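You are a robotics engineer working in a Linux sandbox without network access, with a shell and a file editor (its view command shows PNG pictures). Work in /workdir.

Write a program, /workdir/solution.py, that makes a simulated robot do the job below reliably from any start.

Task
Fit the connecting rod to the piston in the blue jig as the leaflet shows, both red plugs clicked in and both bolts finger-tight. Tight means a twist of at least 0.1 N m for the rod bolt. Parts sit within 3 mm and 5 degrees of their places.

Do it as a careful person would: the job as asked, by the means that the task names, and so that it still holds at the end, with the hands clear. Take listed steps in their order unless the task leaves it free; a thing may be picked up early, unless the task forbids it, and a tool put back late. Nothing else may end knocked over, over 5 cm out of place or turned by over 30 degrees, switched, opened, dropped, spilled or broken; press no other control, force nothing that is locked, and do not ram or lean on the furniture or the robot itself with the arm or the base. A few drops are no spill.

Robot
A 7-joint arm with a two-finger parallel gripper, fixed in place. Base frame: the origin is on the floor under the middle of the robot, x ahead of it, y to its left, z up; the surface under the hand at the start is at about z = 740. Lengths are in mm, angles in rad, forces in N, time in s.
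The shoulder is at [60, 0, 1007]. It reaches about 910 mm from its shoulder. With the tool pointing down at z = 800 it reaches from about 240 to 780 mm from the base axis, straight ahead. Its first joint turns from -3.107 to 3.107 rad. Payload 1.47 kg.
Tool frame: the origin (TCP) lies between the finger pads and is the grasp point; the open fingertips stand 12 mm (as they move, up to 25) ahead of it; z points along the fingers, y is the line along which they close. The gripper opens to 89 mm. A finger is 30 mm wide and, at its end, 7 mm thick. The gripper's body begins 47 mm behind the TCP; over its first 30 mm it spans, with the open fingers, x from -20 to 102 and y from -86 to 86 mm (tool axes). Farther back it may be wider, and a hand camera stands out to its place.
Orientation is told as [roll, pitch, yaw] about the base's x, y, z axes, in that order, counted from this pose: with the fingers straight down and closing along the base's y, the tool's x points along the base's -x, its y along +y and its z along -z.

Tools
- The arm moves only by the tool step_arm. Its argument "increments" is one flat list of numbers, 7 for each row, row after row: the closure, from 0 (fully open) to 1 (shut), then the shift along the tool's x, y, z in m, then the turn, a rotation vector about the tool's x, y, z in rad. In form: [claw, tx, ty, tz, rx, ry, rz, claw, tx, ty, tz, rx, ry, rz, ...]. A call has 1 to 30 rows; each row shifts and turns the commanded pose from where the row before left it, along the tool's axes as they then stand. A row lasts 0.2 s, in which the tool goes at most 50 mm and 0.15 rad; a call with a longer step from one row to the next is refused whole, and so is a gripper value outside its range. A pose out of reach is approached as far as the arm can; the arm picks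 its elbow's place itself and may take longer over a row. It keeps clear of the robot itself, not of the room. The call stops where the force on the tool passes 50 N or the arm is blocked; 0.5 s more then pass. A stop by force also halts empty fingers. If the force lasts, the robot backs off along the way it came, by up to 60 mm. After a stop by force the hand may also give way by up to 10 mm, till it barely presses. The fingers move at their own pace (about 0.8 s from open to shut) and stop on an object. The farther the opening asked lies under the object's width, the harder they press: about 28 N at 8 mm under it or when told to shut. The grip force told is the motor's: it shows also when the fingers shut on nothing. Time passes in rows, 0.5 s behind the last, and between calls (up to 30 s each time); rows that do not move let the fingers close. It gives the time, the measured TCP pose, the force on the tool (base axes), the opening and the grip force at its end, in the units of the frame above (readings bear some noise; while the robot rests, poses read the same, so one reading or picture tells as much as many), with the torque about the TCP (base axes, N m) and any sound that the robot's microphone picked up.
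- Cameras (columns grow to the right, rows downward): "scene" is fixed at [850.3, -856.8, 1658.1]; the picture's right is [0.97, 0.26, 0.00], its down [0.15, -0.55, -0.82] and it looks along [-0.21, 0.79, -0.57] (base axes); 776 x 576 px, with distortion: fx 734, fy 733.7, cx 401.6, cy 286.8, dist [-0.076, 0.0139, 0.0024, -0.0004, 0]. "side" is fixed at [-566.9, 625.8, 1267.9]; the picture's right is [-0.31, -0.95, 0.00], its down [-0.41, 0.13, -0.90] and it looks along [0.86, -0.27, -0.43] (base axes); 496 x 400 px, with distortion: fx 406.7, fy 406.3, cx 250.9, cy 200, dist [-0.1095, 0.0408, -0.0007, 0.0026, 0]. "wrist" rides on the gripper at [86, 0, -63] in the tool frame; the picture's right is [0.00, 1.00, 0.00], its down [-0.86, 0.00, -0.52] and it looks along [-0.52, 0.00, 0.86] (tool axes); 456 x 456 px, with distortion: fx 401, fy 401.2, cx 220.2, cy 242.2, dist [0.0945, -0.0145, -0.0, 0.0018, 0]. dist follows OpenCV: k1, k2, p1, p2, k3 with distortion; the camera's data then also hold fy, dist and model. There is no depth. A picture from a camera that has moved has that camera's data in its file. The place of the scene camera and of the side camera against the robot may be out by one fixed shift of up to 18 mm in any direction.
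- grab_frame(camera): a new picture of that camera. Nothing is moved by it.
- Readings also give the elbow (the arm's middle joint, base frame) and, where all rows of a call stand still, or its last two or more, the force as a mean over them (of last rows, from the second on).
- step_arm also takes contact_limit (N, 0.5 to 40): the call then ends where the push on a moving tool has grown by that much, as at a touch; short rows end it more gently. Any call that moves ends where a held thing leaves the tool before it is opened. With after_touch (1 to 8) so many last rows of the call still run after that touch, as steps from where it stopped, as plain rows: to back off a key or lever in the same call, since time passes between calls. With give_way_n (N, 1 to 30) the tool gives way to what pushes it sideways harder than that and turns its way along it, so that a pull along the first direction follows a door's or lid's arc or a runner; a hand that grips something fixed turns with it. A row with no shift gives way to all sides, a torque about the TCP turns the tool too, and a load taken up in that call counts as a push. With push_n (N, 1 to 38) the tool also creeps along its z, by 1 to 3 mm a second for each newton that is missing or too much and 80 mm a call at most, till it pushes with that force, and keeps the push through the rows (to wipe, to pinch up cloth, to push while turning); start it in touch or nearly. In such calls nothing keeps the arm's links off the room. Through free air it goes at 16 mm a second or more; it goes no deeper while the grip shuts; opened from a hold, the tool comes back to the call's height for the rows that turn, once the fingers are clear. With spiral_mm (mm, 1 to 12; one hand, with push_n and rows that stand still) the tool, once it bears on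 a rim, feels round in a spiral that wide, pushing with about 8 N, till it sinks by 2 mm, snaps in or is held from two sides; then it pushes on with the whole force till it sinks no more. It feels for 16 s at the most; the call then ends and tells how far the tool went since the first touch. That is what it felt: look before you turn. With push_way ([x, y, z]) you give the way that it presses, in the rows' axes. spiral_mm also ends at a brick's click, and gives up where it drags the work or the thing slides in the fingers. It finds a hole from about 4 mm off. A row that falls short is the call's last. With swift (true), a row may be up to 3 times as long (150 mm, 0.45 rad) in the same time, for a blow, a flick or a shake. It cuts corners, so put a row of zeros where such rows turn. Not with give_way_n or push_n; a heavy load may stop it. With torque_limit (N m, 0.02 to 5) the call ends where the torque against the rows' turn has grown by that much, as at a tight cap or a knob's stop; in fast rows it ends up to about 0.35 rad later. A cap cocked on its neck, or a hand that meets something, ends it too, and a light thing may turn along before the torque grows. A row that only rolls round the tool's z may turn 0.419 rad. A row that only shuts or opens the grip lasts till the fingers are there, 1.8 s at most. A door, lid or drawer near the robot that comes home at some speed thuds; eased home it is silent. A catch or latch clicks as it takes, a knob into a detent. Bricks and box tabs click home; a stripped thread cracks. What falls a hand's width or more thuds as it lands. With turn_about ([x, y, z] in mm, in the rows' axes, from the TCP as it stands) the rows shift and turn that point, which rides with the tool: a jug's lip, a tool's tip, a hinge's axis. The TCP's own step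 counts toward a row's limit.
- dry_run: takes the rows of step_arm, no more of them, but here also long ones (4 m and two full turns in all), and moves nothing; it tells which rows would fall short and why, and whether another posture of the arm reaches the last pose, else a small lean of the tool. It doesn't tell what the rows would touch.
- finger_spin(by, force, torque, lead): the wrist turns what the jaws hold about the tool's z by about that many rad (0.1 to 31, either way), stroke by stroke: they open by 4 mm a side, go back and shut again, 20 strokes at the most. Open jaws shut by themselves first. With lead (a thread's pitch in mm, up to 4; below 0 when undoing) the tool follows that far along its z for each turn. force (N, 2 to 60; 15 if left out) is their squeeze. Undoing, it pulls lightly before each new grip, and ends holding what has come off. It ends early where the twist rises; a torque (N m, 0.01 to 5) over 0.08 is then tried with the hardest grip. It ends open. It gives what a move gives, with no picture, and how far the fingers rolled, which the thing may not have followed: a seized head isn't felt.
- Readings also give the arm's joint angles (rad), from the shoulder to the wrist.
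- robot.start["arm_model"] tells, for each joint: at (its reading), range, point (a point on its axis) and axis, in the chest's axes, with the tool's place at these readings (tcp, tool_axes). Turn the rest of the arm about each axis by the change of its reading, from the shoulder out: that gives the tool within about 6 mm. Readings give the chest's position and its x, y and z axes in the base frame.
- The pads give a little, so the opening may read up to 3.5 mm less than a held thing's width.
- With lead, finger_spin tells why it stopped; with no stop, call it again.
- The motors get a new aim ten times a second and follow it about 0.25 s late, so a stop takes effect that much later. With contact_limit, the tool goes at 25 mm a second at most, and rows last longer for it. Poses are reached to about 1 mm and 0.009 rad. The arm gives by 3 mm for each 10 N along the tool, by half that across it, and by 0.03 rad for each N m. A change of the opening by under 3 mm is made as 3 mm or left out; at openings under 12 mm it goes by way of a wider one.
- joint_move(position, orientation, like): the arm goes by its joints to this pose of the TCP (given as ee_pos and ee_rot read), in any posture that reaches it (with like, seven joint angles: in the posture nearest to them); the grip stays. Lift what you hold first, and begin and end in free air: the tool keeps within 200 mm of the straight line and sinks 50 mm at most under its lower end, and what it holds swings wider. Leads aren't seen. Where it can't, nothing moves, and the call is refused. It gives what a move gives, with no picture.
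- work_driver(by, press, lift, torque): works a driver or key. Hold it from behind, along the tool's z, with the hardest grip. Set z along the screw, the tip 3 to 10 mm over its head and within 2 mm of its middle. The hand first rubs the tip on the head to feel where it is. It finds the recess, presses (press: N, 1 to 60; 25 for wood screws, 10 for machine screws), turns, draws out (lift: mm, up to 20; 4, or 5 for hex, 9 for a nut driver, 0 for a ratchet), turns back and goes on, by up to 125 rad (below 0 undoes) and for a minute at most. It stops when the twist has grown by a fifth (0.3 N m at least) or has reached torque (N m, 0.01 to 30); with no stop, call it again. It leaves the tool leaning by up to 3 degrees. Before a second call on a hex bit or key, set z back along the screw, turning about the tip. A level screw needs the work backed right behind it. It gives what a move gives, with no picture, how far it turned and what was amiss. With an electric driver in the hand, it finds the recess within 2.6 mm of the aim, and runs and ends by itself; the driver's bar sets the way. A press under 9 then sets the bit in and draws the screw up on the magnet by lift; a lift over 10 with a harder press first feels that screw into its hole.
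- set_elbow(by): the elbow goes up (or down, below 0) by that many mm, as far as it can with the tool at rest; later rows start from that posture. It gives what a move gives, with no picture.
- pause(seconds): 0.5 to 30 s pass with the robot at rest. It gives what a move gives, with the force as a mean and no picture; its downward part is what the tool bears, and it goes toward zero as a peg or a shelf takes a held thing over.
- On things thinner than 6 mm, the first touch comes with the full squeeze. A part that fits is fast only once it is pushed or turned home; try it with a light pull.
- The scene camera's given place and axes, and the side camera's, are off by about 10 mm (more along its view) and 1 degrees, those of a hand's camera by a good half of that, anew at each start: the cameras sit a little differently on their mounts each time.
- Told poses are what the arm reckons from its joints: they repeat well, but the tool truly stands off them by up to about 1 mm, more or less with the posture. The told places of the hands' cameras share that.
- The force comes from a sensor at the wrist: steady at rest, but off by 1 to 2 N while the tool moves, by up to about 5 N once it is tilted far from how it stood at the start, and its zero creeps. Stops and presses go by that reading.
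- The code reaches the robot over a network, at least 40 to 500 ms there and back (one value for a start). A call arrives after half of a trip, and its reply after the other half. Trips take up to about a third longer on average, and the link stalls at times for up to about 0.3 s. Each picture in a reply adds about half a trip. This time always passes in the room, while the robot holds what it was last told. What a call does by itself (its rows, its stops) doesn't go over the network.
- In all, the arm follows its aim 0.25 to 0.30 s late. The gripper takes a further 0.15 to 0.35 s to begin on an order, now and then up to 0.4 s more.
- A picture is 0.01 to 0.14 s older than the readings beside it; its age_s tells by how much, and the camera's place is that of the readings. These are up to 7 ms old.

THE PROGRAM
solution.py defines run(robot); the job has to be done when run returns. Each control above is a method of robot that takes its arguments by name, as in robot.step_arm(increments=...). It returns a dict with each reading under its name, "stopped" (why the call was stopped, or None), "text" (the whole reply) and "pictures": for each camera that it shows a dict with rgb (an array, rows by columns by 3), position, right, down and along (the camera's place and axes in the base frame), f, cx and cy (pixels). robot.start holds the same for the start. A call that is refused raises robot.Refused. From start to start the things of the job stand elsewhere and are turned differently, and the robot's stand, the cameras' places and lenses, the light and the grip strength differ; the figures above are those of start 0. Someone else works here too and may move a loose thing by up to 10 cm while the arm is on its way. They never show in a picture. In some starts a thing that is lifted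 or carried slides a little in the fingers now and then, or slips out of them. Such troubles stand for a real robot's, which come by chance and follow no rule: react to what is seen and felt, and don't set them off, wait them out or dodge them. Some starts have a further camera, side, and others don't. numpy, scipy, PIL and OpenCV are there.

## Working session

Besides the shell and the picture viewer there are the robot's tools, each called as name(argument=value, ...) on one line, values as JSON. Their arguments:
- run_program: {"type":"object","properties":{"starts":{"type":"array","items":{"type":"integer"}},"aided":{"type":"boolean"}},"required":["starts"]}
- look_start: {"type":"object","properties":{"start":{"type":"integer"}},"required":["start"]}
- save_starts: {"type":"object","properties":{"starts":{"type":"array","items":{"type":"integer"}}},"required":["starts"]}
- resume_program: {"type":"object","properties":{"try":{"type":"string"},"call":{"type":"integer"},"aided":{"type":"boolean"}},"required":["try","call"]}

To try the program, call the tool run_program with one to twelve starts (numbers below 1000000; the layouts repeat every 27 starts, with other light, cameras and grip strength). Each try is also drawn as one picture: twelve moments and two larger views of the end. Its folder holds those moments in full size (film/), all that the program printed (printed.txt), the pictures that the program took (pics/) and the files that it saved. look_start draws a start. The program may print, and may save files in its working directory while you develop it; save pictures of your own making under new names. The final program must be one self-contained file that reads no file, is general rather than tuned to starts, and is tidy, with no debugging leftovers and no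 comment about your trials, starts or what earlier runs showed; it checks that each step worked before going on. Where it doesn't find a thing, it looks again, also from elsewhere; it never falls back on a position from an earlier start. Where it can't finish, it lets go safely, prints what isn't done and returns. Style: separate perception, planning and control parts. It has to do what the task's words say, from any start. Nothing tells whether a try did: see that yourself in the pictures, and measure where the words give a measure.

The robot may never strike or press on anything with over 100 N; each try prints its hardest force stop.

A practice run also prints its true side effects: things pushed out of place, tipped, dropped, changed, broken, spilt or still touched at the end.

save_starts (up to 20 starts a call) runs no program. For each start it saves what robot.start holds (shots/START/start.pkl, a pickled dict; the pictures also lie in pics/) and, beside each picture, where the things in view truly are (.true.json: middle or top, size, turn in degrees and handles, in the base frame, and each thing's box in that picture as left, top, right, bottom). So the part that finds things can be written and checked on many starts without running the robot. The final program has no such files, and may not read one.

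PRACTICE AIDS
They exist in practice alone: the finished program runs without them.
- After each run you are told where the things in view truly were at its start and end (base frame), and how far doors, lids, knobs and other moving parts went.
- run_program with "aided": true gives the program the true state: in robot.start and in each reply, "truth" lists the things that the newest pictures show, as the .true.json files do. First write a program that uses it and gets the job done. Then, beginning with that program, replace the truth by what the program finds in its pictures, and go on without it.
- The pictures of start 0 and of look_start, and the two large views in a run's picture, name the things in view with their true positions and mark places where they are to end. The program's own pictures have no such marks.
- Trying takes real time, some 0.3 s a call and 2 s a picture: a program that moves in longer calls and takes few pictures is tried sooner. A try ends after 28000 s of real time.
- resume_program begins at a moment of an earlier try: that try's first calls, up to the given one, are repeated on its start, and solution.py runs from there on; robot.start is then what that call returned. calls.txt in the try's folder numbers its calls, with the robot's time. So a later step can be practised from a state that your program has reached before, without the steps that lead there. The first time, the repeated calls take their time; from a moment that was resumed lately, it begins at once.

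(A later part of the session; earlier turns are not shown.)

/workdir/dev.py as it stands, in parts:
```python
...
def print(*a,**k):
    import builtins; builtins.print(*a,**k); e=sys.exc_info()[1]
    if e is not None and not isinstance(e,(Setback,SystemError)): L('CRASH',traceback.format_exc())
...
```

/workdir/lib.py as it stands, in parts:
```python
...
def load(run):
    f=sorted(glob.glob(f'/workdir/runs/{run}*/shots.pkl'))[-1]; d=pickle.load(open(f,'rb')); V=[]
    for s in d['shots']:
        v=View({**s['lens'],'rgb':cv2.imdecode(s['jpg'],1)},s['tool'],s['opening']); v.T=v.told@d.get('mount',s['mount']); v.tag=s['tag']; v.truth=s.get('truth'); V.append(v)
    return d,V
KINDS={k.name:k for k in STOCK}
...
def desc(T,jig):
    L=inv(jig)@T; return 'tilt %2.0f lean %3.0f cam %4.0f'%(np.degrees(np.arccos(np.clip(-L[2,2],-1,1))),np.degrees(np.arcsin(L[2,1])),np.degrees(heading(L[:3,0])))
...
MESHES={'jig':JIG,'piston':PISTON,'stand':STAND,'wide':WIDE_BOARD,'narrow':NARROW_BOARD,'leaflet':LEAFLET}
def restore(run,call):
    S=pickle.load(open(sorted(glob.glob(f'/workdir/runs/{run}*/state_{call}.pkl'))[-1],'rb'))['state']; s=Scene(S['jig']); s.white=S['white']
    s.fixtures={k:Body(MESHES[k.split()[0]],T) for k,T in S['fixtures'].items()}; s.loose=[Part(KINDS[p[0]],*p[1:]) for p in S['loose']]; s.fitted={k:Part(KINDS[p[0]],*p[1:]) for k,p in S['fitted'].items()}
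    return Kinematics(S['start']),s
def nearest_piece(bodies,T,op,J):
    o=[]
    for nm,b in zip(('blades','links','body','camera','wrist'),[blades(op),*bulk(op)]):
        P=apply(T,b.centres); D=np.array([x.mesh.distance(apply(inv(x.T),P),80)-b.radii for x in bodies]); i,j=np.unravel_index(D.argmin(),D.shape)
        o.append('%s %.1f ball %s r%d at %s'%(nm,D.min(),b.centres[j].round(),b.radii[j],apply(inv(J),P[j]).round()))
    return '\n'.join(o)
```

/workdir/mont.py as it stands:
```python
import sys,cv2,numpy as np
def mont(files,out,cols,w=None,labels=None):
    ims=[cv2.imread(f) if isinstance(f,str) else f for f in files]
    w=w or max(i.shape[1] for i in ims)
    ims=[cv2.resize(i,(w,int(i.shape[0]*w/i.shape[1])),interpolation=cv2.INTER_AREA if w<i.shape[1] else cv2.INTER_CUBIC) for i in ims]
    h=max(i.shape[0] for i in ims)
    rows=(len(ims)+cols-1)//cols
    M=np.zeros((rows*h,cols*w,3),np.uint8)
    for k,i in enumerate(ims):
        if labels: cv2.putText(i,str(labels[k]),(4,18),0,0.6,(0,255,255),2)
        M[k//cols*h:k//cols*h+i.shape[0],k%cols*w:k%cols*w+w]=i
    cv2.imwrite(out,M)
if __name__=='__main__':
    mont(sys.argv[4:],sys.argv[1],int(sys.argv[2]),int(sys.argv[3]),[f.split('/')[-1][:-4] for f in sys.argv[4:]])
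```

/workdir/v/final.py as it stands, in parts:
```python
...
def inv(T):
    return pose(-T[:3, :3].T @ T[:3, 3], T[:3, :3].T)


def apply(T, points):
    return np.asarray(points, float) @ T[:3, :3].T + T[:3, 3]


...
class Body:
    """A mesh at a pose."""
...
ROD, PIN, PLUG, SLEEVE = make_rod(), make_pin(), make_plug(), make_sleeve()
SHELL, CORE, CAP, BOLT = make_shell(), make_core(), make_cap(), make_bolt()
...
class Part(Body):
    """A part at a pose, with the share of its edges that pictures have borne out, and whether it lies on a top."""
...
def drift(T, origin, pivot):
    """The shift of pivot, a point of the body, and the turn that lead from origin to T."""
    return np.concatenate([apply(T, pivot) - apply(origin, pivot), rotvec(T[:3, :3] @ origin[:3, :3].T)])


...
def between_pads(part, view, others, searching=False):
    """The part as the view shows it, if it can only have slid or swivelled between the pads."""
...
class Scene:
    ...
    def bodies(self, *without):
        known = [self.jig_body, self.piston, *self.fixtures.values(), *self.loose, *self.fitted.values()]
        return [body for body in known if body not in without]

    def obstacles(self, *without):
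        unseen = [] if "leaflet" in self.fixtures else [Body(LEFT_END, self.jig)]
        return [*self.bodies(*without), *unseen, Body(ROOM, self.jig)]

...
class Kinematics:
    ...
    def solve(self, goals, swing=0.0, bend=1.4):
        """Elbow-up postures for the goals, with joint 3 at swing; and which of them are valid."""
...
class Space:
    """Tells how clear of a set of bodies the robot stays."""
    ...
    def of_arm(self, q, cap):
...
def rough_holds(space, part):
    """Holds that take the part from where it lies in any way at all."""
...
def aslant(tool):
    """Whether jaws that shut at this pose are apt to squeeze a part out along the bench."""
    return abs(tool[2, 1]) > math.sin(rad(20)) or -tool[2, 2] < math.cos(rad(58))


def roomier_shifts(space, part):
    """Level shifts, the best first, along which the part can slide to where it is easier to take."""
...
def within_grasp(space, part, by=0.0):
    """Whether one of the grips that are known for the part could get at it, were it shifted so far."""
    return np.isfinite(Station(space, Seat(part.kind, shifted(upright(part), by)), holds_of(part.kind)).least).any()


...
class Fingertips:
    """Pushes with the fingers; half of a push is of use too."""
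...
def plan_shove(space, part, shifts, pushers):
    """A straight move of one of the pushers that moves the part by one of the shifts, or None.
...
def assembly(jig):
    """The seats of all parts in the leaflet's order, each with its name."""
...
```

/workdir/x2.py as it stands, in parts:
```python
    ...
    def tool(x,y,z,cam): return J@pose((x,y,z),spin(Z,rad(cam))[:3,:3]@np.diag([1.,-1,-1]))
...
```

```bash
cd /workdir; cut -c1-250 runs/074_start159/log.txt | grep -v "confirm True\|route\|true_up\|jig seen" | head -150; tail -qn1 runs/074_start15[78]/log.txt runs/074_start160/log.txt; grep -h "!!!\|\*\*\*.*thud" runs/074_start15[78]/log.txt runs/074_start160/log.txt
```

```text
cal [-0.  -0.  -1.2] r[-0.  0. -0.] mount [ 3.2 -3.2 -5.8] r[0.2 0.4 0. ] 20
fixtures stand [142.  -7.] wide board [-214.  -19.] narrow board [281. -32.] leaflet [-551.   -5.] 5s
cal [-0.   0.  -0.5] r[ 0.  0. -0.] mount [ 3.  -3.6 -5.4] r[0.2 0.4 0. ] 25
fixtures stand [142.  -7.] wide board [-214.  -19.] narrow board [281. -32.] leaflet [-552.   -5.] 5s
review 25 new: plug [-215.4  -39.1   27. ] z[ 1.   -0.05 -0.01] 0.48; plug [ 285.9 -121.9   26.8] z[-1.   -0.06  0.  ] 0.47; core [  90.1 -116.9   28. ] lying 0.58; pin [-47.9 124.   13.5] lying 0.60; cap [384.2 -72.1  -0.1] lying 0.60; sleeve [ -61.
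== rod 0.0 [c92 p24] clock 138 real 252 cpu 91
  plan ('[142.3  -6.8 161.5] tilt 0 lean 0 cam 97', 'w 24.0 op 37', '') 0s
  picked op 23.9 refit 0.2 mm 0.1 deg [c110 p28]
  SHOVE? stuck False pin [-47.9 124.   13.5] lying 0.60 21s
  SHOVE? stuck True bolt [-126.5  143.1    8. ] lying 0.62 13s
  SHOVE? stuck True shell [403.5 114.4  -0.4] lying 0.63 11s
  pads 0.72 [-0.2 -0.1] 0.1 deg  p29
  SHOVE bolt [-126.5  143.1    8. ] lying 0.62 None 63s
  pads 0.72 [-0.  0.] -0.0 deg  p30
  SHOVE shell [403.5 114.4  -0.4] lying 0.63 ('[358.4 103.4 118.6] tilt 41 lean 3 cam -167', 24.0, array([-54., -31.])) 29s
  pads 0.68 [-0.2  0. ] 0.1 deg  p31
  pads 0.65 [-0.1  0.1] -0.0 deg  p32
  pads 0.62 [-0.2  0. ] -0.0 deg  p33
  pads 0.63 [0.  0.1] 0.1 deg  p34
  pads 0.66 [0.  0.1] -0.0 deg  p35
  carried [ -0.    0.9 190.1] tilt 0 lean -0 cam 90 gap 0 op 32.0 [c137 p35]
  pads 0.69 [0.4 0.2] -0.2 deg  p36
  touch 8 [ -0.3   0.4 189.8] F[-0.4 -0.3 -3. ] op 23.9 the force on the tool changed by as much as w to go 1.9 [c142 p36]
  advanced short -1.2 [ -0.3   0.4 189.8] F[-0.4 -0.3 -3. ] op 23.9 the force on the tool changed by as much as w [c142 p36]
  left [  0.2   0.7 235. ] F[ 0.1 -0.6 -0.8] op 32.0  [c144 p36]
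  check 0.69 [ 0.3  0.  -0.3] r[-0.2 -0.1 -0.4]  [c151 p38]
  search None [349.9  83.3  12.9]
    review 6 new:  doubts [] lacking [] 1s [c175 p44]
  SHOVE? stuck True shell [359.   93.1  -0.3] lying 0.64 10s
  !!! it is needed once more, to rake the shell out [c175 p44]
== rod 0.5 [c175 p44] clock 395 real 665 cpu 249
  plan ('[  0.4   0.4 189.3] tilt 0 lean 0 cam 90', 'w 24.0 op 37', '') 0s
  picked op 23.9 refit 0.1 mm 0.1 deg [c196 p48]
  SHOVE? stuck False pin [-47.9 124.   13.5] lying 0.60 17s
  SHOVE? stuck True bolt [-126.5  143.1    8. ] lying 0.62 14s
  SHOVE? stuck True shell [359.   93.1  -0.3] lying 0.64 8s
  pads 0.68 [-0.4  6.7] -0.4 deg  p49
  !!! not firm (np.float64(6.880065067095008), np.float64(0.004930178639229293)) [c198 p49]
  pads 0.68 [0. 0.] 0.0 deg  p50
  !!! not firm (np.float64(6.895878107019138), np.float64(0.004813195672597946)) [c200 p50]
  carried [ -0.4   0.  196.4] tilt 0 lean 0 cam 90 gap 0 op 32.0 [c201 p50]
  pads 0.70 [0.1 0.1] 0.0 deg  p51
  touch 8 [  0.    0.1 196.3] F[ 0.1 -0.6 -2.6] op 23.9 the force on the tool changed by as much as w to go 3.1 [c207 p51]
  advanced short 0.0 [  0.    0.1 196.3] F[ 0.1 -0.6 -2.6] op 23.9 the force on the tool changed by as much as w [c207 p51]
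  left [  0.1   0.3 241.7] F[ 0.4  0.1 -0.8] op 31.5  [c209 p51]
  check 0.68 [ 0.7 -0.1 -0.4] r[-0.1  0.   0.1]  [c216 p53]
  SHOVE? stuck True bolt [-126.5  143.1    8. ] lying 0.62 12s
  !!! it is needed once more, to rake the bolt out [c216 p53]
== rod 1.0 [c216 p53] clock 516 real 830 cpu 304
  plan ('[  0.4  -0.1 189.5] tilt 0 lean 0 cam 90', 'w 24.0 op 37', '') 0s
  picked op 23.9 refit 0.4 mm 0.1 deg [c233 p57]
  SHOVE? stuck False pin [-47.9 124.   13.5] lying 0.60 18s
  SHOVE? stuck True bolt [-126.5  143.1    8. ] lying 0.62 14s
  SHOVE? stuck True shell [359.   93.1  -0.3] lying 0.64 8s
  pads 0.68 [0.1 0.1] 0.1 deg  p58
  SHOVE bolt [-126.5  143.1    8. ] lying 0.62 None 72s
  pads 0.68 [0. 0.] 0.0 deg  p59
  SHOVE shell [359.   93.1  -0.3] lying 0.64 ('[358.7  67.7 127.7] tilt 34 lean 0 cam 88', 24.0, array([   0., -132.])) 13s
  pads 0.72 [-4.7  3.6] -2.8 deg  p60
  !!! not firm (np.float64(4.469959970898676), np.float64(0.04446508689960766)) [c242 p60]
  carried [ -0.7   1.1 193.8] tilt 3 lean 0 cam 90 gap 0 op 32.0 [c246 p60]
  pads 0.65 [-0.4 -0.4] -0.0 deg  p61
  touch 8 [ -0.7   1.3 193.2] F[ 0.1  0.7 -3. ] op 23.9 the force on the tool changed by as much as w to go 3.1 [c251 p61]
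  advanced short 0.0 [ -0.7   1.3 193.2] F[ 0.1  0.7 -3. ] op 23.9 the force on the tool changed by as much as w [c251 p61]
  left [ -0.7  -0.8 239.3] F[-0.  -0.1 -0.8] op 32.0  [c253 p61]
  check 0.71 [ 0.1 -0.2 -0.5] r[-0.2 -0.1 -0.2]  [c260 p63]
  search None [359.2 -38.9  13.1]
    review 6 new:  doubts [[369.0, -85.0], [276.0, -109.0]] lacking [] 6s [c285 p69]
  SHOVE? stuck True shell [358.4  88.   -0.3] lying 0.65 10s
  !!! it is needed once more, to rake the shell out [c285 p69]
== rod 1.5 [c285 p69] clock 741 real 1209 cpu 455
  plan ('[  0.    0.6 189.8] tilt 0 lean 0 cam 90', 'w 24.0 op 37', '') 0s
  picked op 23.9 refit 0.7 mm 0.1 deg [c305 p73]
  SHOVE? stuck False pin [-47.9 124.   13.5] lying 0.60 22s
  SHOVE? stuck True bolt [-126.5  143.1    8. ] lying 0.62 18s
  SHOVE? stuck True shell [358.4  88.   -0.3] lying 0.65 9s
  pads 0.33 [ 4.1 -0.3] 1.3 deg  p74
  SHOVE bolt [-126.5  143.1    8. ] lying 0.62 None 71s
  pads 0.39 [-2.7  0.8] -2.0 deg  p75
  SHOVE shell [358.4  88.   -0.3] lying 0.65 ('[354.4  67.  131.1] tilt 31 lean 1 cam 84', 24.0, array([   0., -132.])) 12s
  *** heard: thud [c310 p75]
  !!! the arm was stopped on its way (the held thing left the tool) [c310 p75]
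  !!! the rod slipped out [c310 p75]
recover [317.4 -65.3 364.6] F[ 0.7 -1.6 -1. ] op 0.0 the held thing left the tool; the commanded p [c310 p75]
search None None
  fixtures stand [142.  -7.] wide board [-214.  -19.] narrow board [279. -33.] leaflet [-551.   -5.] 4s
    confirm False rod [142.3  -6.8 168. ] z[-0. -0.  1.] 0.00 by 0.0 mm 0.0 deg [c372 p91]
  review 16 new: rod [ 310.3 -139.3   58.8] z[-0.4  -0.87  0.3 ] 0.57 doubts [[375.0, -82.0], [-198.0, -40.0], [-168.0, 107.0]] lacking [] 26s [c372 p91]
== rod 2.0 [c372 p91] clock 952 real 1535 cpu 628
  plan ('[ 313.2 -132.3   57.1] tilt 72 lean 0 cam 66', 'w 24.0 op 37', '') 0s
  touch 14 [ 312.4 -132.6  151.3] F[ 0.3  0.1 -1.2] op 0.0 the held thing left the tool; the commanded p to go 70.8 [c393 p95]
  !!! the rod did not come up [c393 p95]
recover [ 312.4 -132.6  151.3] F[ 0.3  0.1 -1.2] op 0.0 the held thing left the tool; the commanded p [c393 p95]
search None None
  fixtures stand [142.  -7.] wide board [-214.  -19.] narrow board [277. -34.] leaflet [-552.   -5.] 4s
    confirm False rod [142.4  -7.  168.2] z[-0. -0.  1.] 0.00 by 0.0 mm 0.0 deg [c451 p111]
  review 16 new: rod [ 328.  -163.3   20.7] z[-0.11 -0.99  0.04] 0.61 doubts [[372.0, -82.0], [-195.0, -40.0], [-228.0, 107.0]] lacking [] 28s [c451 p111]
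== rod 2.5 [c451 p111] clock 1098 real 1672 cpu 664
  plan ('[ 336.9 -112.3   37.6] tilt 29 lean 9 cam -101', 'w 27.5 op 34', '') 0s
  touch 5 [ 337.7 -114.9   44.2] F[-0.1  0.1 -0.8] op 34.7 the force on the tool changed by as much as w to go 7.1 [c463 p114]
  !!! the hand met something on its way to the rod [c464 p114]
search None [336.6 -86.9  17. ]
  review 6 new:  doubts [[72.0, -52.0], [84.0, -40.0], [69.0, -31.0]] lacking [] 4s [c484 p120]
== rod 3.0 [c484 p120] clock 1170 real 1721 cpu 670
  plan ('[ 336.7 -112.    38. ] tilt 29 lean 9 cam -101', 'w 27.5 op 40', '') 0s
  touch 5 [ 337.3 -114.4   43.6] F[-0.3 -0.  -1.2] op 40.7 the force on the tool changed by as much as w to go 6.0 [c497 p123]
  !!! the hand met something on its way to the rod [c498 p123]
search None [336.5 -86.5  17.5]
  review 6 new:  doubts [[591.0, -166.0], [84.0, -43.0], [285.0, -109.0]] lacking [] 9s [c520 p129]
end [c523 p129] clock 1237 real 1770 cpu 681
end [c665 p131] clock 1371 real 1487 cpu 168
end [c652 p127] clock 1303 real 1407 cpu 173
end [c825 p171] clock 1664 real 1692 cpu 234
  !!! the rod did not come up [c114 p28]
  !!! the rod did not come up [c194 p48]
```

View /workdir/runs/074_start159/film.png

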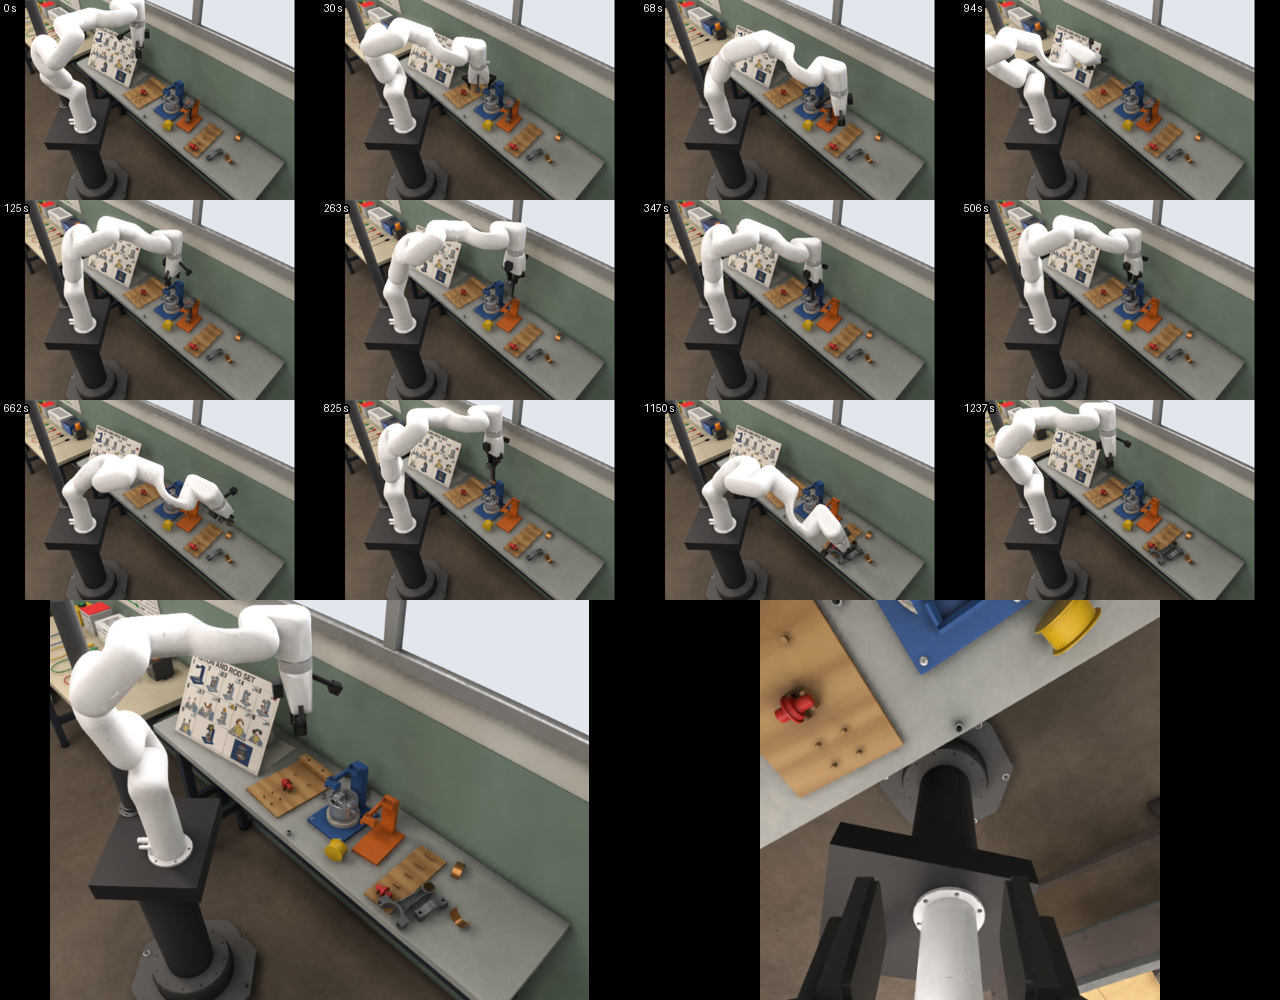

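```bash
cd /workdir; python pics.py 074_start159 57 58 73 74 75 95 114 123 -o; grep -n "" runs/074_start160/log.txt | sed -n 6,40p | cut -c1-200
```

```text
6:== rod 0.0 [c96 p24] clock 169 real 267 cpu 94
7:  confirm True rod [137.9  -3.1 168.1] z[-0.  0.  1.] 0.65 by 0.3 mm 0.1 deg [c104 p26]
8:  plan ('[137.9  -3.1 161.6] tilt 0 lean 0 cam 92', 'w 24.0 op 37', '') 0s
9:  true_up 0.8 0.003 -> 0.6 0.003
10:  touch 14 [136.9  -2.5 195.9] F[-0.1 -0.2 -0.1] op 0.0 the held thing left the tool; the commanded p to go 130.6 [c114 p28]
11:  !!! the rod did not come up [c114 p28]
12:recover [136.9  -2.5 195.9] F[-0.1 -0.2 -0.1] op 0.0 the held thing left the tool; the commanded p [c114 p28]
13:search None None
14:  fixtures stand [138.  -3.] wide board [-179.   13.] narrow board [270.  14.] leaflet [-586.   -7.] 5s
15:    confirm True core [407.  -55.5  28.1] lying 0.55 by 1.0 mm 0.6 deg [c176 p44]
16:    confirm True plug [-180.9   -6.7   27.3] z[ 0.99 -0.11  0.  ] 0.44 by 0.2 mm 0.3 deg [c176 p44]
17:    confirm True plug [273.4 -75.   27.1] z[-1.   -0.03  0.  ] 0.47 by 0.3 mm 0.3 deg [c176 p44]
18:    confirm True pin [  14.8 -121.3   13.8] lying 0.43 by 0.2 mm 0.3 deg [c176 p44]
19:    confirm True bolt [-255.    -1.7   16.1] lying 0.59 by 0.2 mm 0.4 deg [c176 p44]
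20:    confirm True bolt [-25.  125.5   8.2] lying 0.56 by 0.2 mm 0.5 deg [c176 p44]
21:    confirm True cap [483.9 104.7   0.2] lying 0.54 by 0.2 mm 0.0 deg [c176 p44]
22:    confirm True sleeve [-324.8   43.6    7.8] lying 0.55 by 0.2 mm 0.0 deg [c176 p44]
23:    confirm True shell [377.8  58.6   0.1] lying 0.59 by 0.1 mm 0.0 deg [c176 p44]
24:    confirm True sleeve [ 70.7 116.7   8. ] lying 0.47 by 0.3 mm 0.0 deg [c176 p44]
25:    confirm True shell [466.1  36.2  26.6] lying 0.61 by 0.1 mm 0.2 deg [c176 p44]
26:    confirm True rod [137.9  -3.  167.9] z[-0.  0.  1.] 0.63 by 0.7 mm 0.2 deg [c176 p44]
27:  review 16 new:  doubts [[-156.0, 137.0], [-162.0, -10.0], [-114.0, 134.0]] lacking [] 16s [c176 p44]
28:== rod 0.5 [c176 p44] clock 325 real 385 cpu 118
29:  confirm True rod [137.8  -3.5 167.8] z[-0. -0.  1.] 0.63 by 0.3 mm 0.2 deg [c184 p46]
30:  plan ('[137.8  -3.5 161.2] tilt 0 lean 0 cam 92', 'w 24.0 op 37', '') 0s
31:  touch 14 [137.6  -3.5 184.1] F[-0.2 -0.1 -0.1] op 0.0 the held thing left the tool; the commanded p to go 142.1 [c194 p48]
32:  !!! the rod did not come up [c194 p48]
33:recover [137.6  -3.5 184.1] F[-0.2 -0.1 -0.1] op 0.0 the held thing left the tool; the commanded p [c194 p48]
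34:search None None
35:  fixtures stand [138.  -4.] wide board [-179.   13.] narrow board [270.  15.] leaflet [-586.   -8.] 5s
36:    confirm True core [407.2 -55.7  28.1] lying 0.54 by 0.3 mm 0.7 deg [c253 p64]
37:    confirm True plug [-180.9   -6.7   27.1] z[ 0.99 -0.11  0.  ] 0.44 by 0.2 mm 0.2 deg [c253 p64]
38:    confirm True plug [273.5 -75.   26.9] z[-1.   -0.04 -0.  ] 0.52 by 0.2 mm 0.4 deg [c253 p64]
39:    confirm True pin [  14.6 -121.4   13.7] lying 0.48 by 0.2 mm 0.2 deg [c253 p64]
40:    confirm True bolt [-254.9   -1.7   16.1] lying 0.58 by 0.2 mm 0.3 deg [c253 p64]
```

View /workdir/v/a.png

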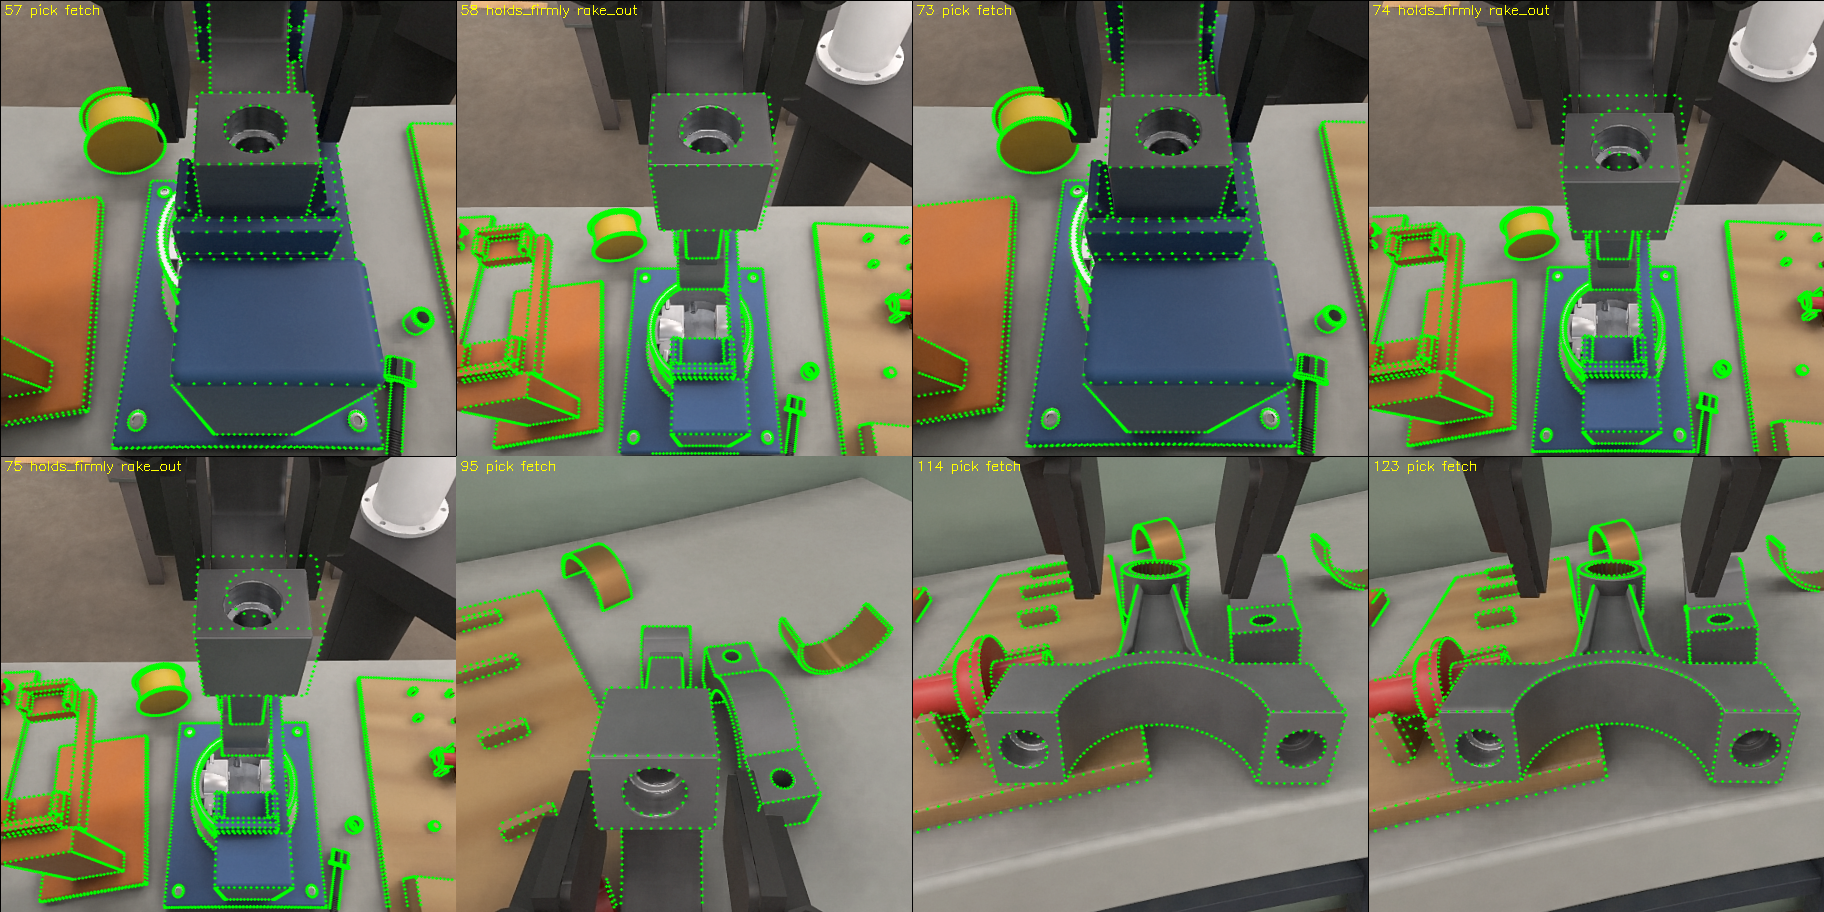

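```bash
cd /workdir; export OMP_NUM_THREADS=1 OPENBLAS_NUM_THREADS=1; sed -n '/^def load/,$p' lib.py; sed -n '/def rod_grips/,/^$/p' src/c_models.py; grep -n "^ROD = " -A8 src/c_models.py; cat src/p4_grasp.py
```

```text
def load(run):
    f=sorted(glob.glob(f'/workdir/runs/{run}*/shots.pkl'))[-1]; d=pickle.load(open(f,'rb')); V=[]
    for s in d['shots']:
        v=View({**s['lens'],'rgb':cv2.imdecode(s['jpg'],1)},s['tool'],s['opening']); v.T=v.told@d.get('mount',s['mount']); v.tag=s['tag']; v.truth=s.get('truth'); V.append(v)
    return d,V
KINDS={k.name:k for k in STOCK}
def scene_of(st):
    J,F,P=pickle.load(open(f'/workdir/v/scene_{st}.pkl','rb')); M={'stand':STAND,'wide board':WIDE_BOARD,'narrow board':NARROW_BOARD,'leaflet':LEAFLET}
    fixed={n:Body(M[n],T) for n,T in F.items()}; fixed.update(jig=Body(JIG,J),piston=Body(PISTON,J),room=Body(ROOM,J))
    parts=[Part(KINDS[n],T) for n,T in P if apply(inv(J),T[:3,3])[0]>-400 and apply(inv(J),T[:3,3])[0]<610][:11]+[Part(ROD,F['stand']@pose([0,0,STAND_HEIGHT]))]
    for p in parts:
        T=laid_down(p,J[2,3],rad(25),3.5)
        if T is not None: p.T,p.lying=T,True
    return Kinematics(pickle.load(open(f'/workdir/shots/{st}/start.pkl','rb'))),J,fixed,parts
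def desc(T,jig):
    L=inv(jig)@T; return 'tilt %2.0f lean %3.0f cam %4.0f'%(np.degrees(np.arccos(np.clip(-L[2,2],-1,1))),np.degrees(np.arcsin(L[2,1])),np.degrees(heading(L[:3,0])))
def state_at(st,name):
    K,jig,fixed,parts=scene_of(st); done=[]
    for n,seat in assembly(jig).items():
        c=[p for p in parts if p.kind is seat.kind]
        if seat.kind is SHELL: c.sort(key=lambda p:-p.T[2,2]*seat.T[2,2])
        if seat.kind is PLUG: c.sort(key=lambda p:-p.T[:3,2]@seat.T[:3,2])
        parts.remove(c[0])
        if n==name: return jig,Space(K,[*fixed.values(),*parts,*done]),c[0],seat
        done.append(Part(seat.kind,seat.T))
def plan_transfer(space,jig,part,seat,b):
    t=Transfer(space,jig,part,seat,b); return t.has_way_in and (t.by_grips() or t.anyhow())
MESHES={'jig':JIG,'piston':PISTON,'stand':STAND,'wide':WIDE_BOARD,'narrow':NARROW_BOARD,'leaflet':LEAFLET}
def restore(run,call):
    S=pickle.load(open(sorted(glob.glob(f'/workdir/runs/{run}*/state_{call}.pkl'))[-1],'rb'))['state']; s=Scene(S['jig']); s.white=S['white']
    s.fixtures={k:Body(MESHES[k.split()[0]],T) for k,T in S['fixtures'].items()}; s.loose=[Part(KINDS[p[0]],*p[1:]) for p in S['loose']]; s.fitted={k:Part(KINDS[p[0]],*p[1:]) for k,p in S['fitted'].items()}
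    return Kinematics(S['start']),s
def nearest_piece(bodies,T,op,J):
    o=[]
    for nm,b in zip(('blades','links','body','camera','wrist'),[blades(op),*bulk(op)]):
        P=apply(T,b.centres); D=np.array([x.mesh.distance(apply(inv(x.T),P),80)-b.radii for x in bodies]); i,j=np.unravel_index(D.argmin(),D.shape)
        o.append('%s %.1f ball %s r%d at %s'%(nm,D.min(),b.centres[j].round(),b.radii[j],apply(inv(J),P[j]).round()))
    return '\n'.join(o)
AS_IT_IS = np.eye(4)[None]


class Holds:
    """Poses of the tool in a part's frame, with the jaws' width and a cost for each.

    The holds of a family differ only in how far the jaws stand to one side.
    """

    def __init__(self, T, width, cost=0.0, family=0):
        self.T = np.asarray(T, float).reshape(-1, 4, 4)
        self.width, self.cost, self.family = (np.broadcast_to(v, len(self.T)) for v in (width, cost, family))

    def __len__(self):
        return len(self.T)

    def __getitem__(self, index):
        return Holds(self.T[index], self.width[index], self.cost[index], self.family[index])

    def best_of_each_family(self, costs):
        order = np.argsort(costs)
        order = order[np.isfinite(costs[order])]
        return order[np.unique(self.family[order], return_index=True)[1]]


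@functools.lru_cache(None)
def holds_of(kind):
    """All the holds that the grips of a kind of part allow."""
    found = []
    families = [(grip, tilt, side) for grip in kind.grips for tilt in grip.tilts for side in (1, -1)]
    for family, (grip, tilt, side) in enumerate(families):
        R = frame_from(turn(grip.across * tilt) @ grip.toward, side * grip.across)
        slide, depth = grid(grip.slides, grip.depths).T[:, :, None]
        slide = slide * side
        sideways, _, ahead = ((grip.contacts - grip.anchor) @ R).T
        inside = np.minimum(np.minimum(14.5 - np.abs(sideways - slide), depth - 1 - ahead), 34 + ahead - depth)
        cover = np.clip(inside / 2, 0, 1)
        share = cover.sum(1) / grip.need
        off_middle = np.abs((cover * (sideways - slide)).sum(1)) / np.maximum(cover.sum(1), 1e-6)
        off_anchor = np.abs((cover * sideways).sum(1)) / np.maximum(cover.sum(1), 1e-6)
        cost = grip.cost + 2.5 * np.maximum(1 - share, 0) + 0.02 * off_middle + grip.centring * off_anchor
        behind = np.max((depth - 1 - ahead) * (inside > 0) * (np.abs(sideways - slide) < 12), axis=1)
        cost += 0.4 * shortfall(behind, grip.reserve)
        poses = np.array([pose(grip.anchor + R @ [s, 0, d - fingertip(grip.width)], R)
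                          for s, d in zip(slide[:, 0], depth[:, 0])])
        jaws, part = blades(grip.width + 1.8), Body(kind.mesh, np.eye(4))
        loose = np.all([jaws.clearance(poses @ pose(grip.margin * by), [part], 1) > 0.1
                        for by in ((X, -X, Z) if grip.margin else [Z])], axis=0)
        found += [(poses[i], grip.width, cost[i], 20 * family + i % len(grip.depths))
                  for i in np.flatnonzero(loose & (share > 0.4))]
    return Holds(*map(np.array, zip(*found)))


class Seat:
    """Where a part is to go, or lies: its pose, the way it goes in, and the lengths that this run may have.

    Each option is a gap short of the pose at which the jaws may let go, how much wider
    than the part they then stand, and a cost. The bias is a further cost for each of the part's holds.
    """

    def __init__(self, kind, T, way=-Z, runs=(45, 14), options=((0, 13, 0), (0, 7, 0.6), (0, 4, 1.2)), steepest=rad(66),
                 bias=0.0):
        self.kind, self.T, self.way, self.runs = kind, T, way, runs
        self.options, self.steepest, self.bias = options, steepest, bias

    def short(self, gap):
        return shifted(self.T, -self.way * gap)


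class Visit:
    """How the hand comes to a seat and leaves it.

    `tool` is its pose at the seat, `loaded` the pose clear of the seat with the part,
    `empty` that without it; each has its posture.
    """

    def __init__(self, hold, width, opening, gap, tool, loaded, empty):
        self.hold, self.width, self.opening, self.gap = hold, width, opening, gap
        (self.tool, self.q), (self.loaded, self.loaded_q), (self.empty, self.empty_q) = tool, loaded, empty

    def shift(self, by):
        self.tool, self.loaded, self.empty = (shifted(T, by) for T in (self.tool, self.loaded, self.empty))


class Station:
    """What each of the holds costs at a seat, in each of the part's like poses."""

    def __init__(self, space, seat, holds, alike=None):
        self.space, self.seat, self.holds = space, seat, holds
        self.alike = seat.kind.alike if alike is None else alike
        poses = (seat.T @ self.alike @ holds.T[:, None]).reshape(-1, 4, 4)
        widths = np.repeat(holds.width, len(self.alike))
        tilt = np.arccos(np.clip(-poses[:, 2, 2], -1, 1))
        cost, self.option = np.full(len(poses), np.inf), np.zeros(len(poses), int)
        possible = (tilt < seat.steepest) & space.kinematics.in_reach(poses)
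        for width in np.unique(widths):
            for number, (gap, spread, extra) in enumerate(seat.options):
                index = np.flatnonzero(possible & (widths == width) & (cost > extra + 0.3))
                found = extra + self._crowding(poses[index], gap, float(width), float(min(width + spread, 88)))
                better = found < cost[index]
                cost[index[better]], self.option[index[better]] = found[better], number
        poses[:, :3, 3] -= np.array(seat.options)[self.option, :1] * seat.way
        index = np.flatnonzero(np.isfinite(cost))
        self.q = np.zeros((len(poses), 7))
        self.q[index], strain = space.postures(poses[index])
        cost[index] += strain
        if seat.runs[0] > 100:
            ends = poses[index]
            ends[:, :3, 3] -= seat.runs[0] * seat.way
            q, reached = space.kinematics.refine(ends, self.q[index])
            cost[index] += 1.5 * (~reached | ~space.kinematics.within_limits(q) | (space.of_arm(q, 5) < 3))
        cost += 0.6 * tilt + 0.35 * tilt ** 2 + 0.6 * np.abs(poses[:, 2, 1])
        self.poses, self.cost = poses, cost.reshape(len(holds), len(self.alike)) + np.reshape(seat.bias, (-1, 1))

    def _crowding(self, poses, gap, width, opening):
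        cost, blade, body, runs = np.zeros(len(poses)), self.space.of_blades, self.space.of_bulk, self.seat.runs
        for clearance, back, jaws, least, ample, weight in (
                (blade, gap, opening, 0.6, 2.5, 0.25), (body, gap, opening, 2.4, 10, 0.07),
                (blade, gap, width, 0.6, 2.5, 0.2), (body, max(runs[-1], gap), width, 2.4, 8, 0.05),
                (body, runs[0], width, -np.inf, 5, 0.2)):
            index = np.flatnonzero(np.isfinite(cost))
            there = poses[index]
            there[:, :3, 3] -= back * self.seat.way
            found = clearance(there, jaws, ample)
            cost[index] += np.where(found > least, weight * (ample - found), np.inf)
        return cost

    @property
    def least(self):
        return self.cost.min(1)

    def visit(self, h):
        """The cheapest visit with hold h; None if its way in or out is barred, and then it is struck off."""
        variant = int(np.argmin(self.cost[h]))
        i = h * len(self.alike) + variant
        seat, tool, q, width = self.seat, self.poses[i], self.q[i], float(self.holds.width[h])
        gap, spread, _ = seat.options[self.option[i]]
        opening = min(width + spread, 88)

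        def first_free(space, jaws, shifts):
            ends = ((shifted(tool, by), space.line(q, tool, shifted(tool, by), jaws, least=1.5)) for by in shifts)
            return next((end for end in ends if end[1] is not None), None)

        loaded = first_free(self.space, width, [-seat.way * max(run - gap, 5) for run in seat.runs])
        beside = Space(self.space.kinematics, [*self.space.bodies, Body(seat.kind.mesh, seat.short(gap))])
        empty = loaded and first_free(beside if spread else self.space, opening,
                                      [way * length for length in (45, 22, 9) for way in (-tool[:3, 2], -seat.way, Z)])
        if empty:
            return Visit(self.alike[variant] @ self.holds.T[h], width, opening, gap, (tool, q), loaded, empty)
        self.cost[h, variant] = np.inf
        return None


def cheapest(stations, extra):
    """The least cost of one hold at all the stations, and its visit to each; or infinity and None."""
    for _ in range(120):
        total = extra + sum(station.least for station in stations)
        if not np.isfinite(total).any():
            break
        h = int(np.argmin(total))
        visits = [station.visit(h) for station in stations]
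        if all(visits):
            return total[h], visits
    return np.inf, None


def visit_with(space, seat, holds, alike=None):
    """The cheapest visit to the seat with any of the holds, or None."""
    _, visits = cheapest([Station(space, seat, holds, alike)], holds.cost)
    return visits and visits[0]
```

```bash
cd /workdir; export OMP_NUM_THREADS=1 OPENBLAS_NUM_THREADS=1; cat > t84.py <<'E'
from lib import *
d,V=load('074_start159'); kin,s=restore('074_start159',451); J=s.jig; Ji=inv(J)
rod=[p for p in s.loose if p.kind is ROD][0]
for n in (114,123):
    v=V[n]; print(n,desc(v.tool,J),apply(Ji,v.tool[:3,3]).round(1),v.opening)
for n,p,op in ((114,[337.7,-114.9,44.2],34.),(123,[337.3,-114.4,43.6],40.)):
    T=V[n].tool.copy(); T[:3,3]=apply(J,np.array(p))
    print(nearest_piece(s.bodies(),T,op,J))
    q=kin.solve(T[None])[0]; print('arm',Space(kin,s.obstacles()).of_arm(q,50),q.round(2))
for n in (49,58,60,74,75):
    sh=d['shots'][n]; v=V[n]; hold=d['shots'][n]['load'][1]; part=Part(ROD,v.tool@inv(hold)); others=[Body(MESHES.get(k) or KINDS[k].mesh,T) for k,T in sh['bodies']]
    for w in (False,True):
        t=time.time(); r=between_pads(part,v,others,w); print(n,w,'%.2f'%r.share,(drift(inv(v.tool)@r.T,inv(v.tool)@part.T,part.mesh.middle)*[1,1,1,57.3,57.3,57.3]).round(1),'%.1fs'%(time.time()-t))
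E
cat > t85.py <<'E'
from lib import *
import lib
hold=pickle.load(open('v/rodhold.pkl','rb'))
kin,s=restore('074_start159',92); J=s.jig; Ji=inv(J)
rod=[p for p in s.loose if p.kind is ROD][0]; s.loose.remove(rod)
built=[Part(t.kind,t.T) for t in assembly(J).values() if t.kind is not BOLT]
ahead=Space(kin,[*s.obstacles(*s.loose),*built])
near=lambda x,y:min(s.loose,key=lambda p:np.linalg.norm(apply(Ji,p.middle)-[x,y,8]))
b=near(-126,143); H=rough_holds(ahead,b); print('bolt',desc(b.T,J),(Ji@b.T)[:3,2].round(2),len(H),len(H) and (np.sort(H.cost)[[0,len(H)//2,-1]].round(2),sum(not aslant(t) for t in b.T@H.T),desc(b.T@H.T[0],J)))
part=near(403,114); sp=Space(kin,s.obstacles(part)); sh=roomier_shifts(sp,part)
for by in sh[:14]: print((by@J[:3,:2]).round(),[int(within_grasp(ahead,part,k*by)) for k in (1,.8,.55)])
kin,s=restore('074_start159',175); part=near(359,93);H=rough_holds(ahead,part); print('shell',len(H),len(H) and (np.sort(H.cost)[[0,len(H)//2,-1]].round(2),sum(not aslant(t) for t in part.T@H.T),desc(part.T@H.T[0],J)))
t=time.time(); r=plan_shove(ahead,part,roomier_shifts(ahead,part),[Fingertips(0.),Fingertips(88.)]); print(r and (r[0].opening,desc(r[1],J),(r[3]@J[:3,:2]).round()),time.time()-t)
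E
(python t84.py > v/o1.txt 2>&1 &  python t85.py > v/o2.txt 2>&1; wait); cat v/o1.txt v/o2.txt | cut -c1-300
```

```text
114 tilt 29 lean   9 cam -101 [ 340.4 -133.1   77.2] 34.7
123 tilt 29 lean   9 cam -101 [ 340.4 -133.8   77.7] 40.7
blades 2.2 ball [  4. -24.  16.] r0 at [ 360. -113.   24.]
links 23.4 ball [  6. -28. -26.] r10 at [ 366. -136.   60.]
body 33.7 ball [ 12. -36. -39.] r8 at [ 374. -148.   67.]
camera 61.0 ball [ 90.  -3. -82.] r19 at [ 331. -233.   75.]
wrist 25.0 ball [   0.    0. -245.] r55 at [ 358. -231.  259.]
arm [50.] [[-0.4   0.85  0.    1.4   0.65  0.89  1.7 ]]
blades -0.2 ball [  4. -27.  16.] r0 at [ 362. -113.   24.]
links 23.2 ball [  6. -31. -26.] r10 at [ 369. -136.   59.]
body 33.0 ball [ 12. -36. -39.] r8 at [ 374. -148.   67.]
camera 61.0 ball [ 90.  -3. -82.] r19 at [ 331. -232.   74.]
wrist 25.0 ball [   0.    0. -245.] r55 at [ 357. -231.  258.]
arm [50.] [[-0.4   0.85  0.    1.4   0.65  0.89  1.69]]
49 False 0.27 [ 2.1 -0.3 -0.  -0.2 -0.1  0.1] 0.0s
49 True 0.68 [-0.4  0.3  6.7  0.  -0.4 -0.1] 1.3s
58 False 0.68 [ 0.2  0.6  0.  -0.   0.1  0. ] 0.0s
58 True 0.68 [ 0.2  0.6  0.1 -0.   0.1  0. ] 1.2s
60 False 0.30 [ 2.1  0.2  1.3 -0.1  1.3 -0.6] 0.0s
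60 True 0.72 [-4.7  0.1  3.6  0.  -2.8  0. ] 1.2s
74 False 0.33 [ 4.1 -0.2 -0.3 -0.1  1.3 -0.1] 0.0s
74 True 0.68 [-1.1  0.3  5.8  0.  -0.3 -0.1] 1.1s
75 False 0.39 [-2.7  0.1  0.8  0.1 -2.  -0.1] 0.0s
75 True 0.68 [-5.1  0.6  6.   0.2 -1.6  0. ] 1.1s
bolt tilt 97 lean  -0 cam -164 [-0.94 -0.32  0.12] 34 (array([2.97, 5.61, 8.28]), 34, 'tilt 56 lean  -3 cam   62')
[-45. -78.] [1, 1, 0]
[-23. -87.] [1, 0, 0]
[-48. -28.] [0, 0, 0]
[-53. -14.] [0, 0, 0]
[-39. -39.] [0, 0, 0]
[-55.  -0.] [0, 0, 0]
[-27. -48.] [0, 0, 0]
[-53.  14.] [0, 0, 0]
[  0. -90.] [0, 0, 0]
[-14. -53.] [0, 0, 0]
[-26. -15.] [0, 0, 0]
[-29.  -8.] [0, 0, 0]
[-21. -21.] [0, 0, 0]
[-30.  -0.] [0, 0, 0]
shell 50 (array([0.31, 0.36, 0.66]), 22, 'tilt 29 lean  23 cam  115')
(0.0, 'tilt 36 lean  26 cam  128', array([   0., -128.])) 9.24316120147705
```

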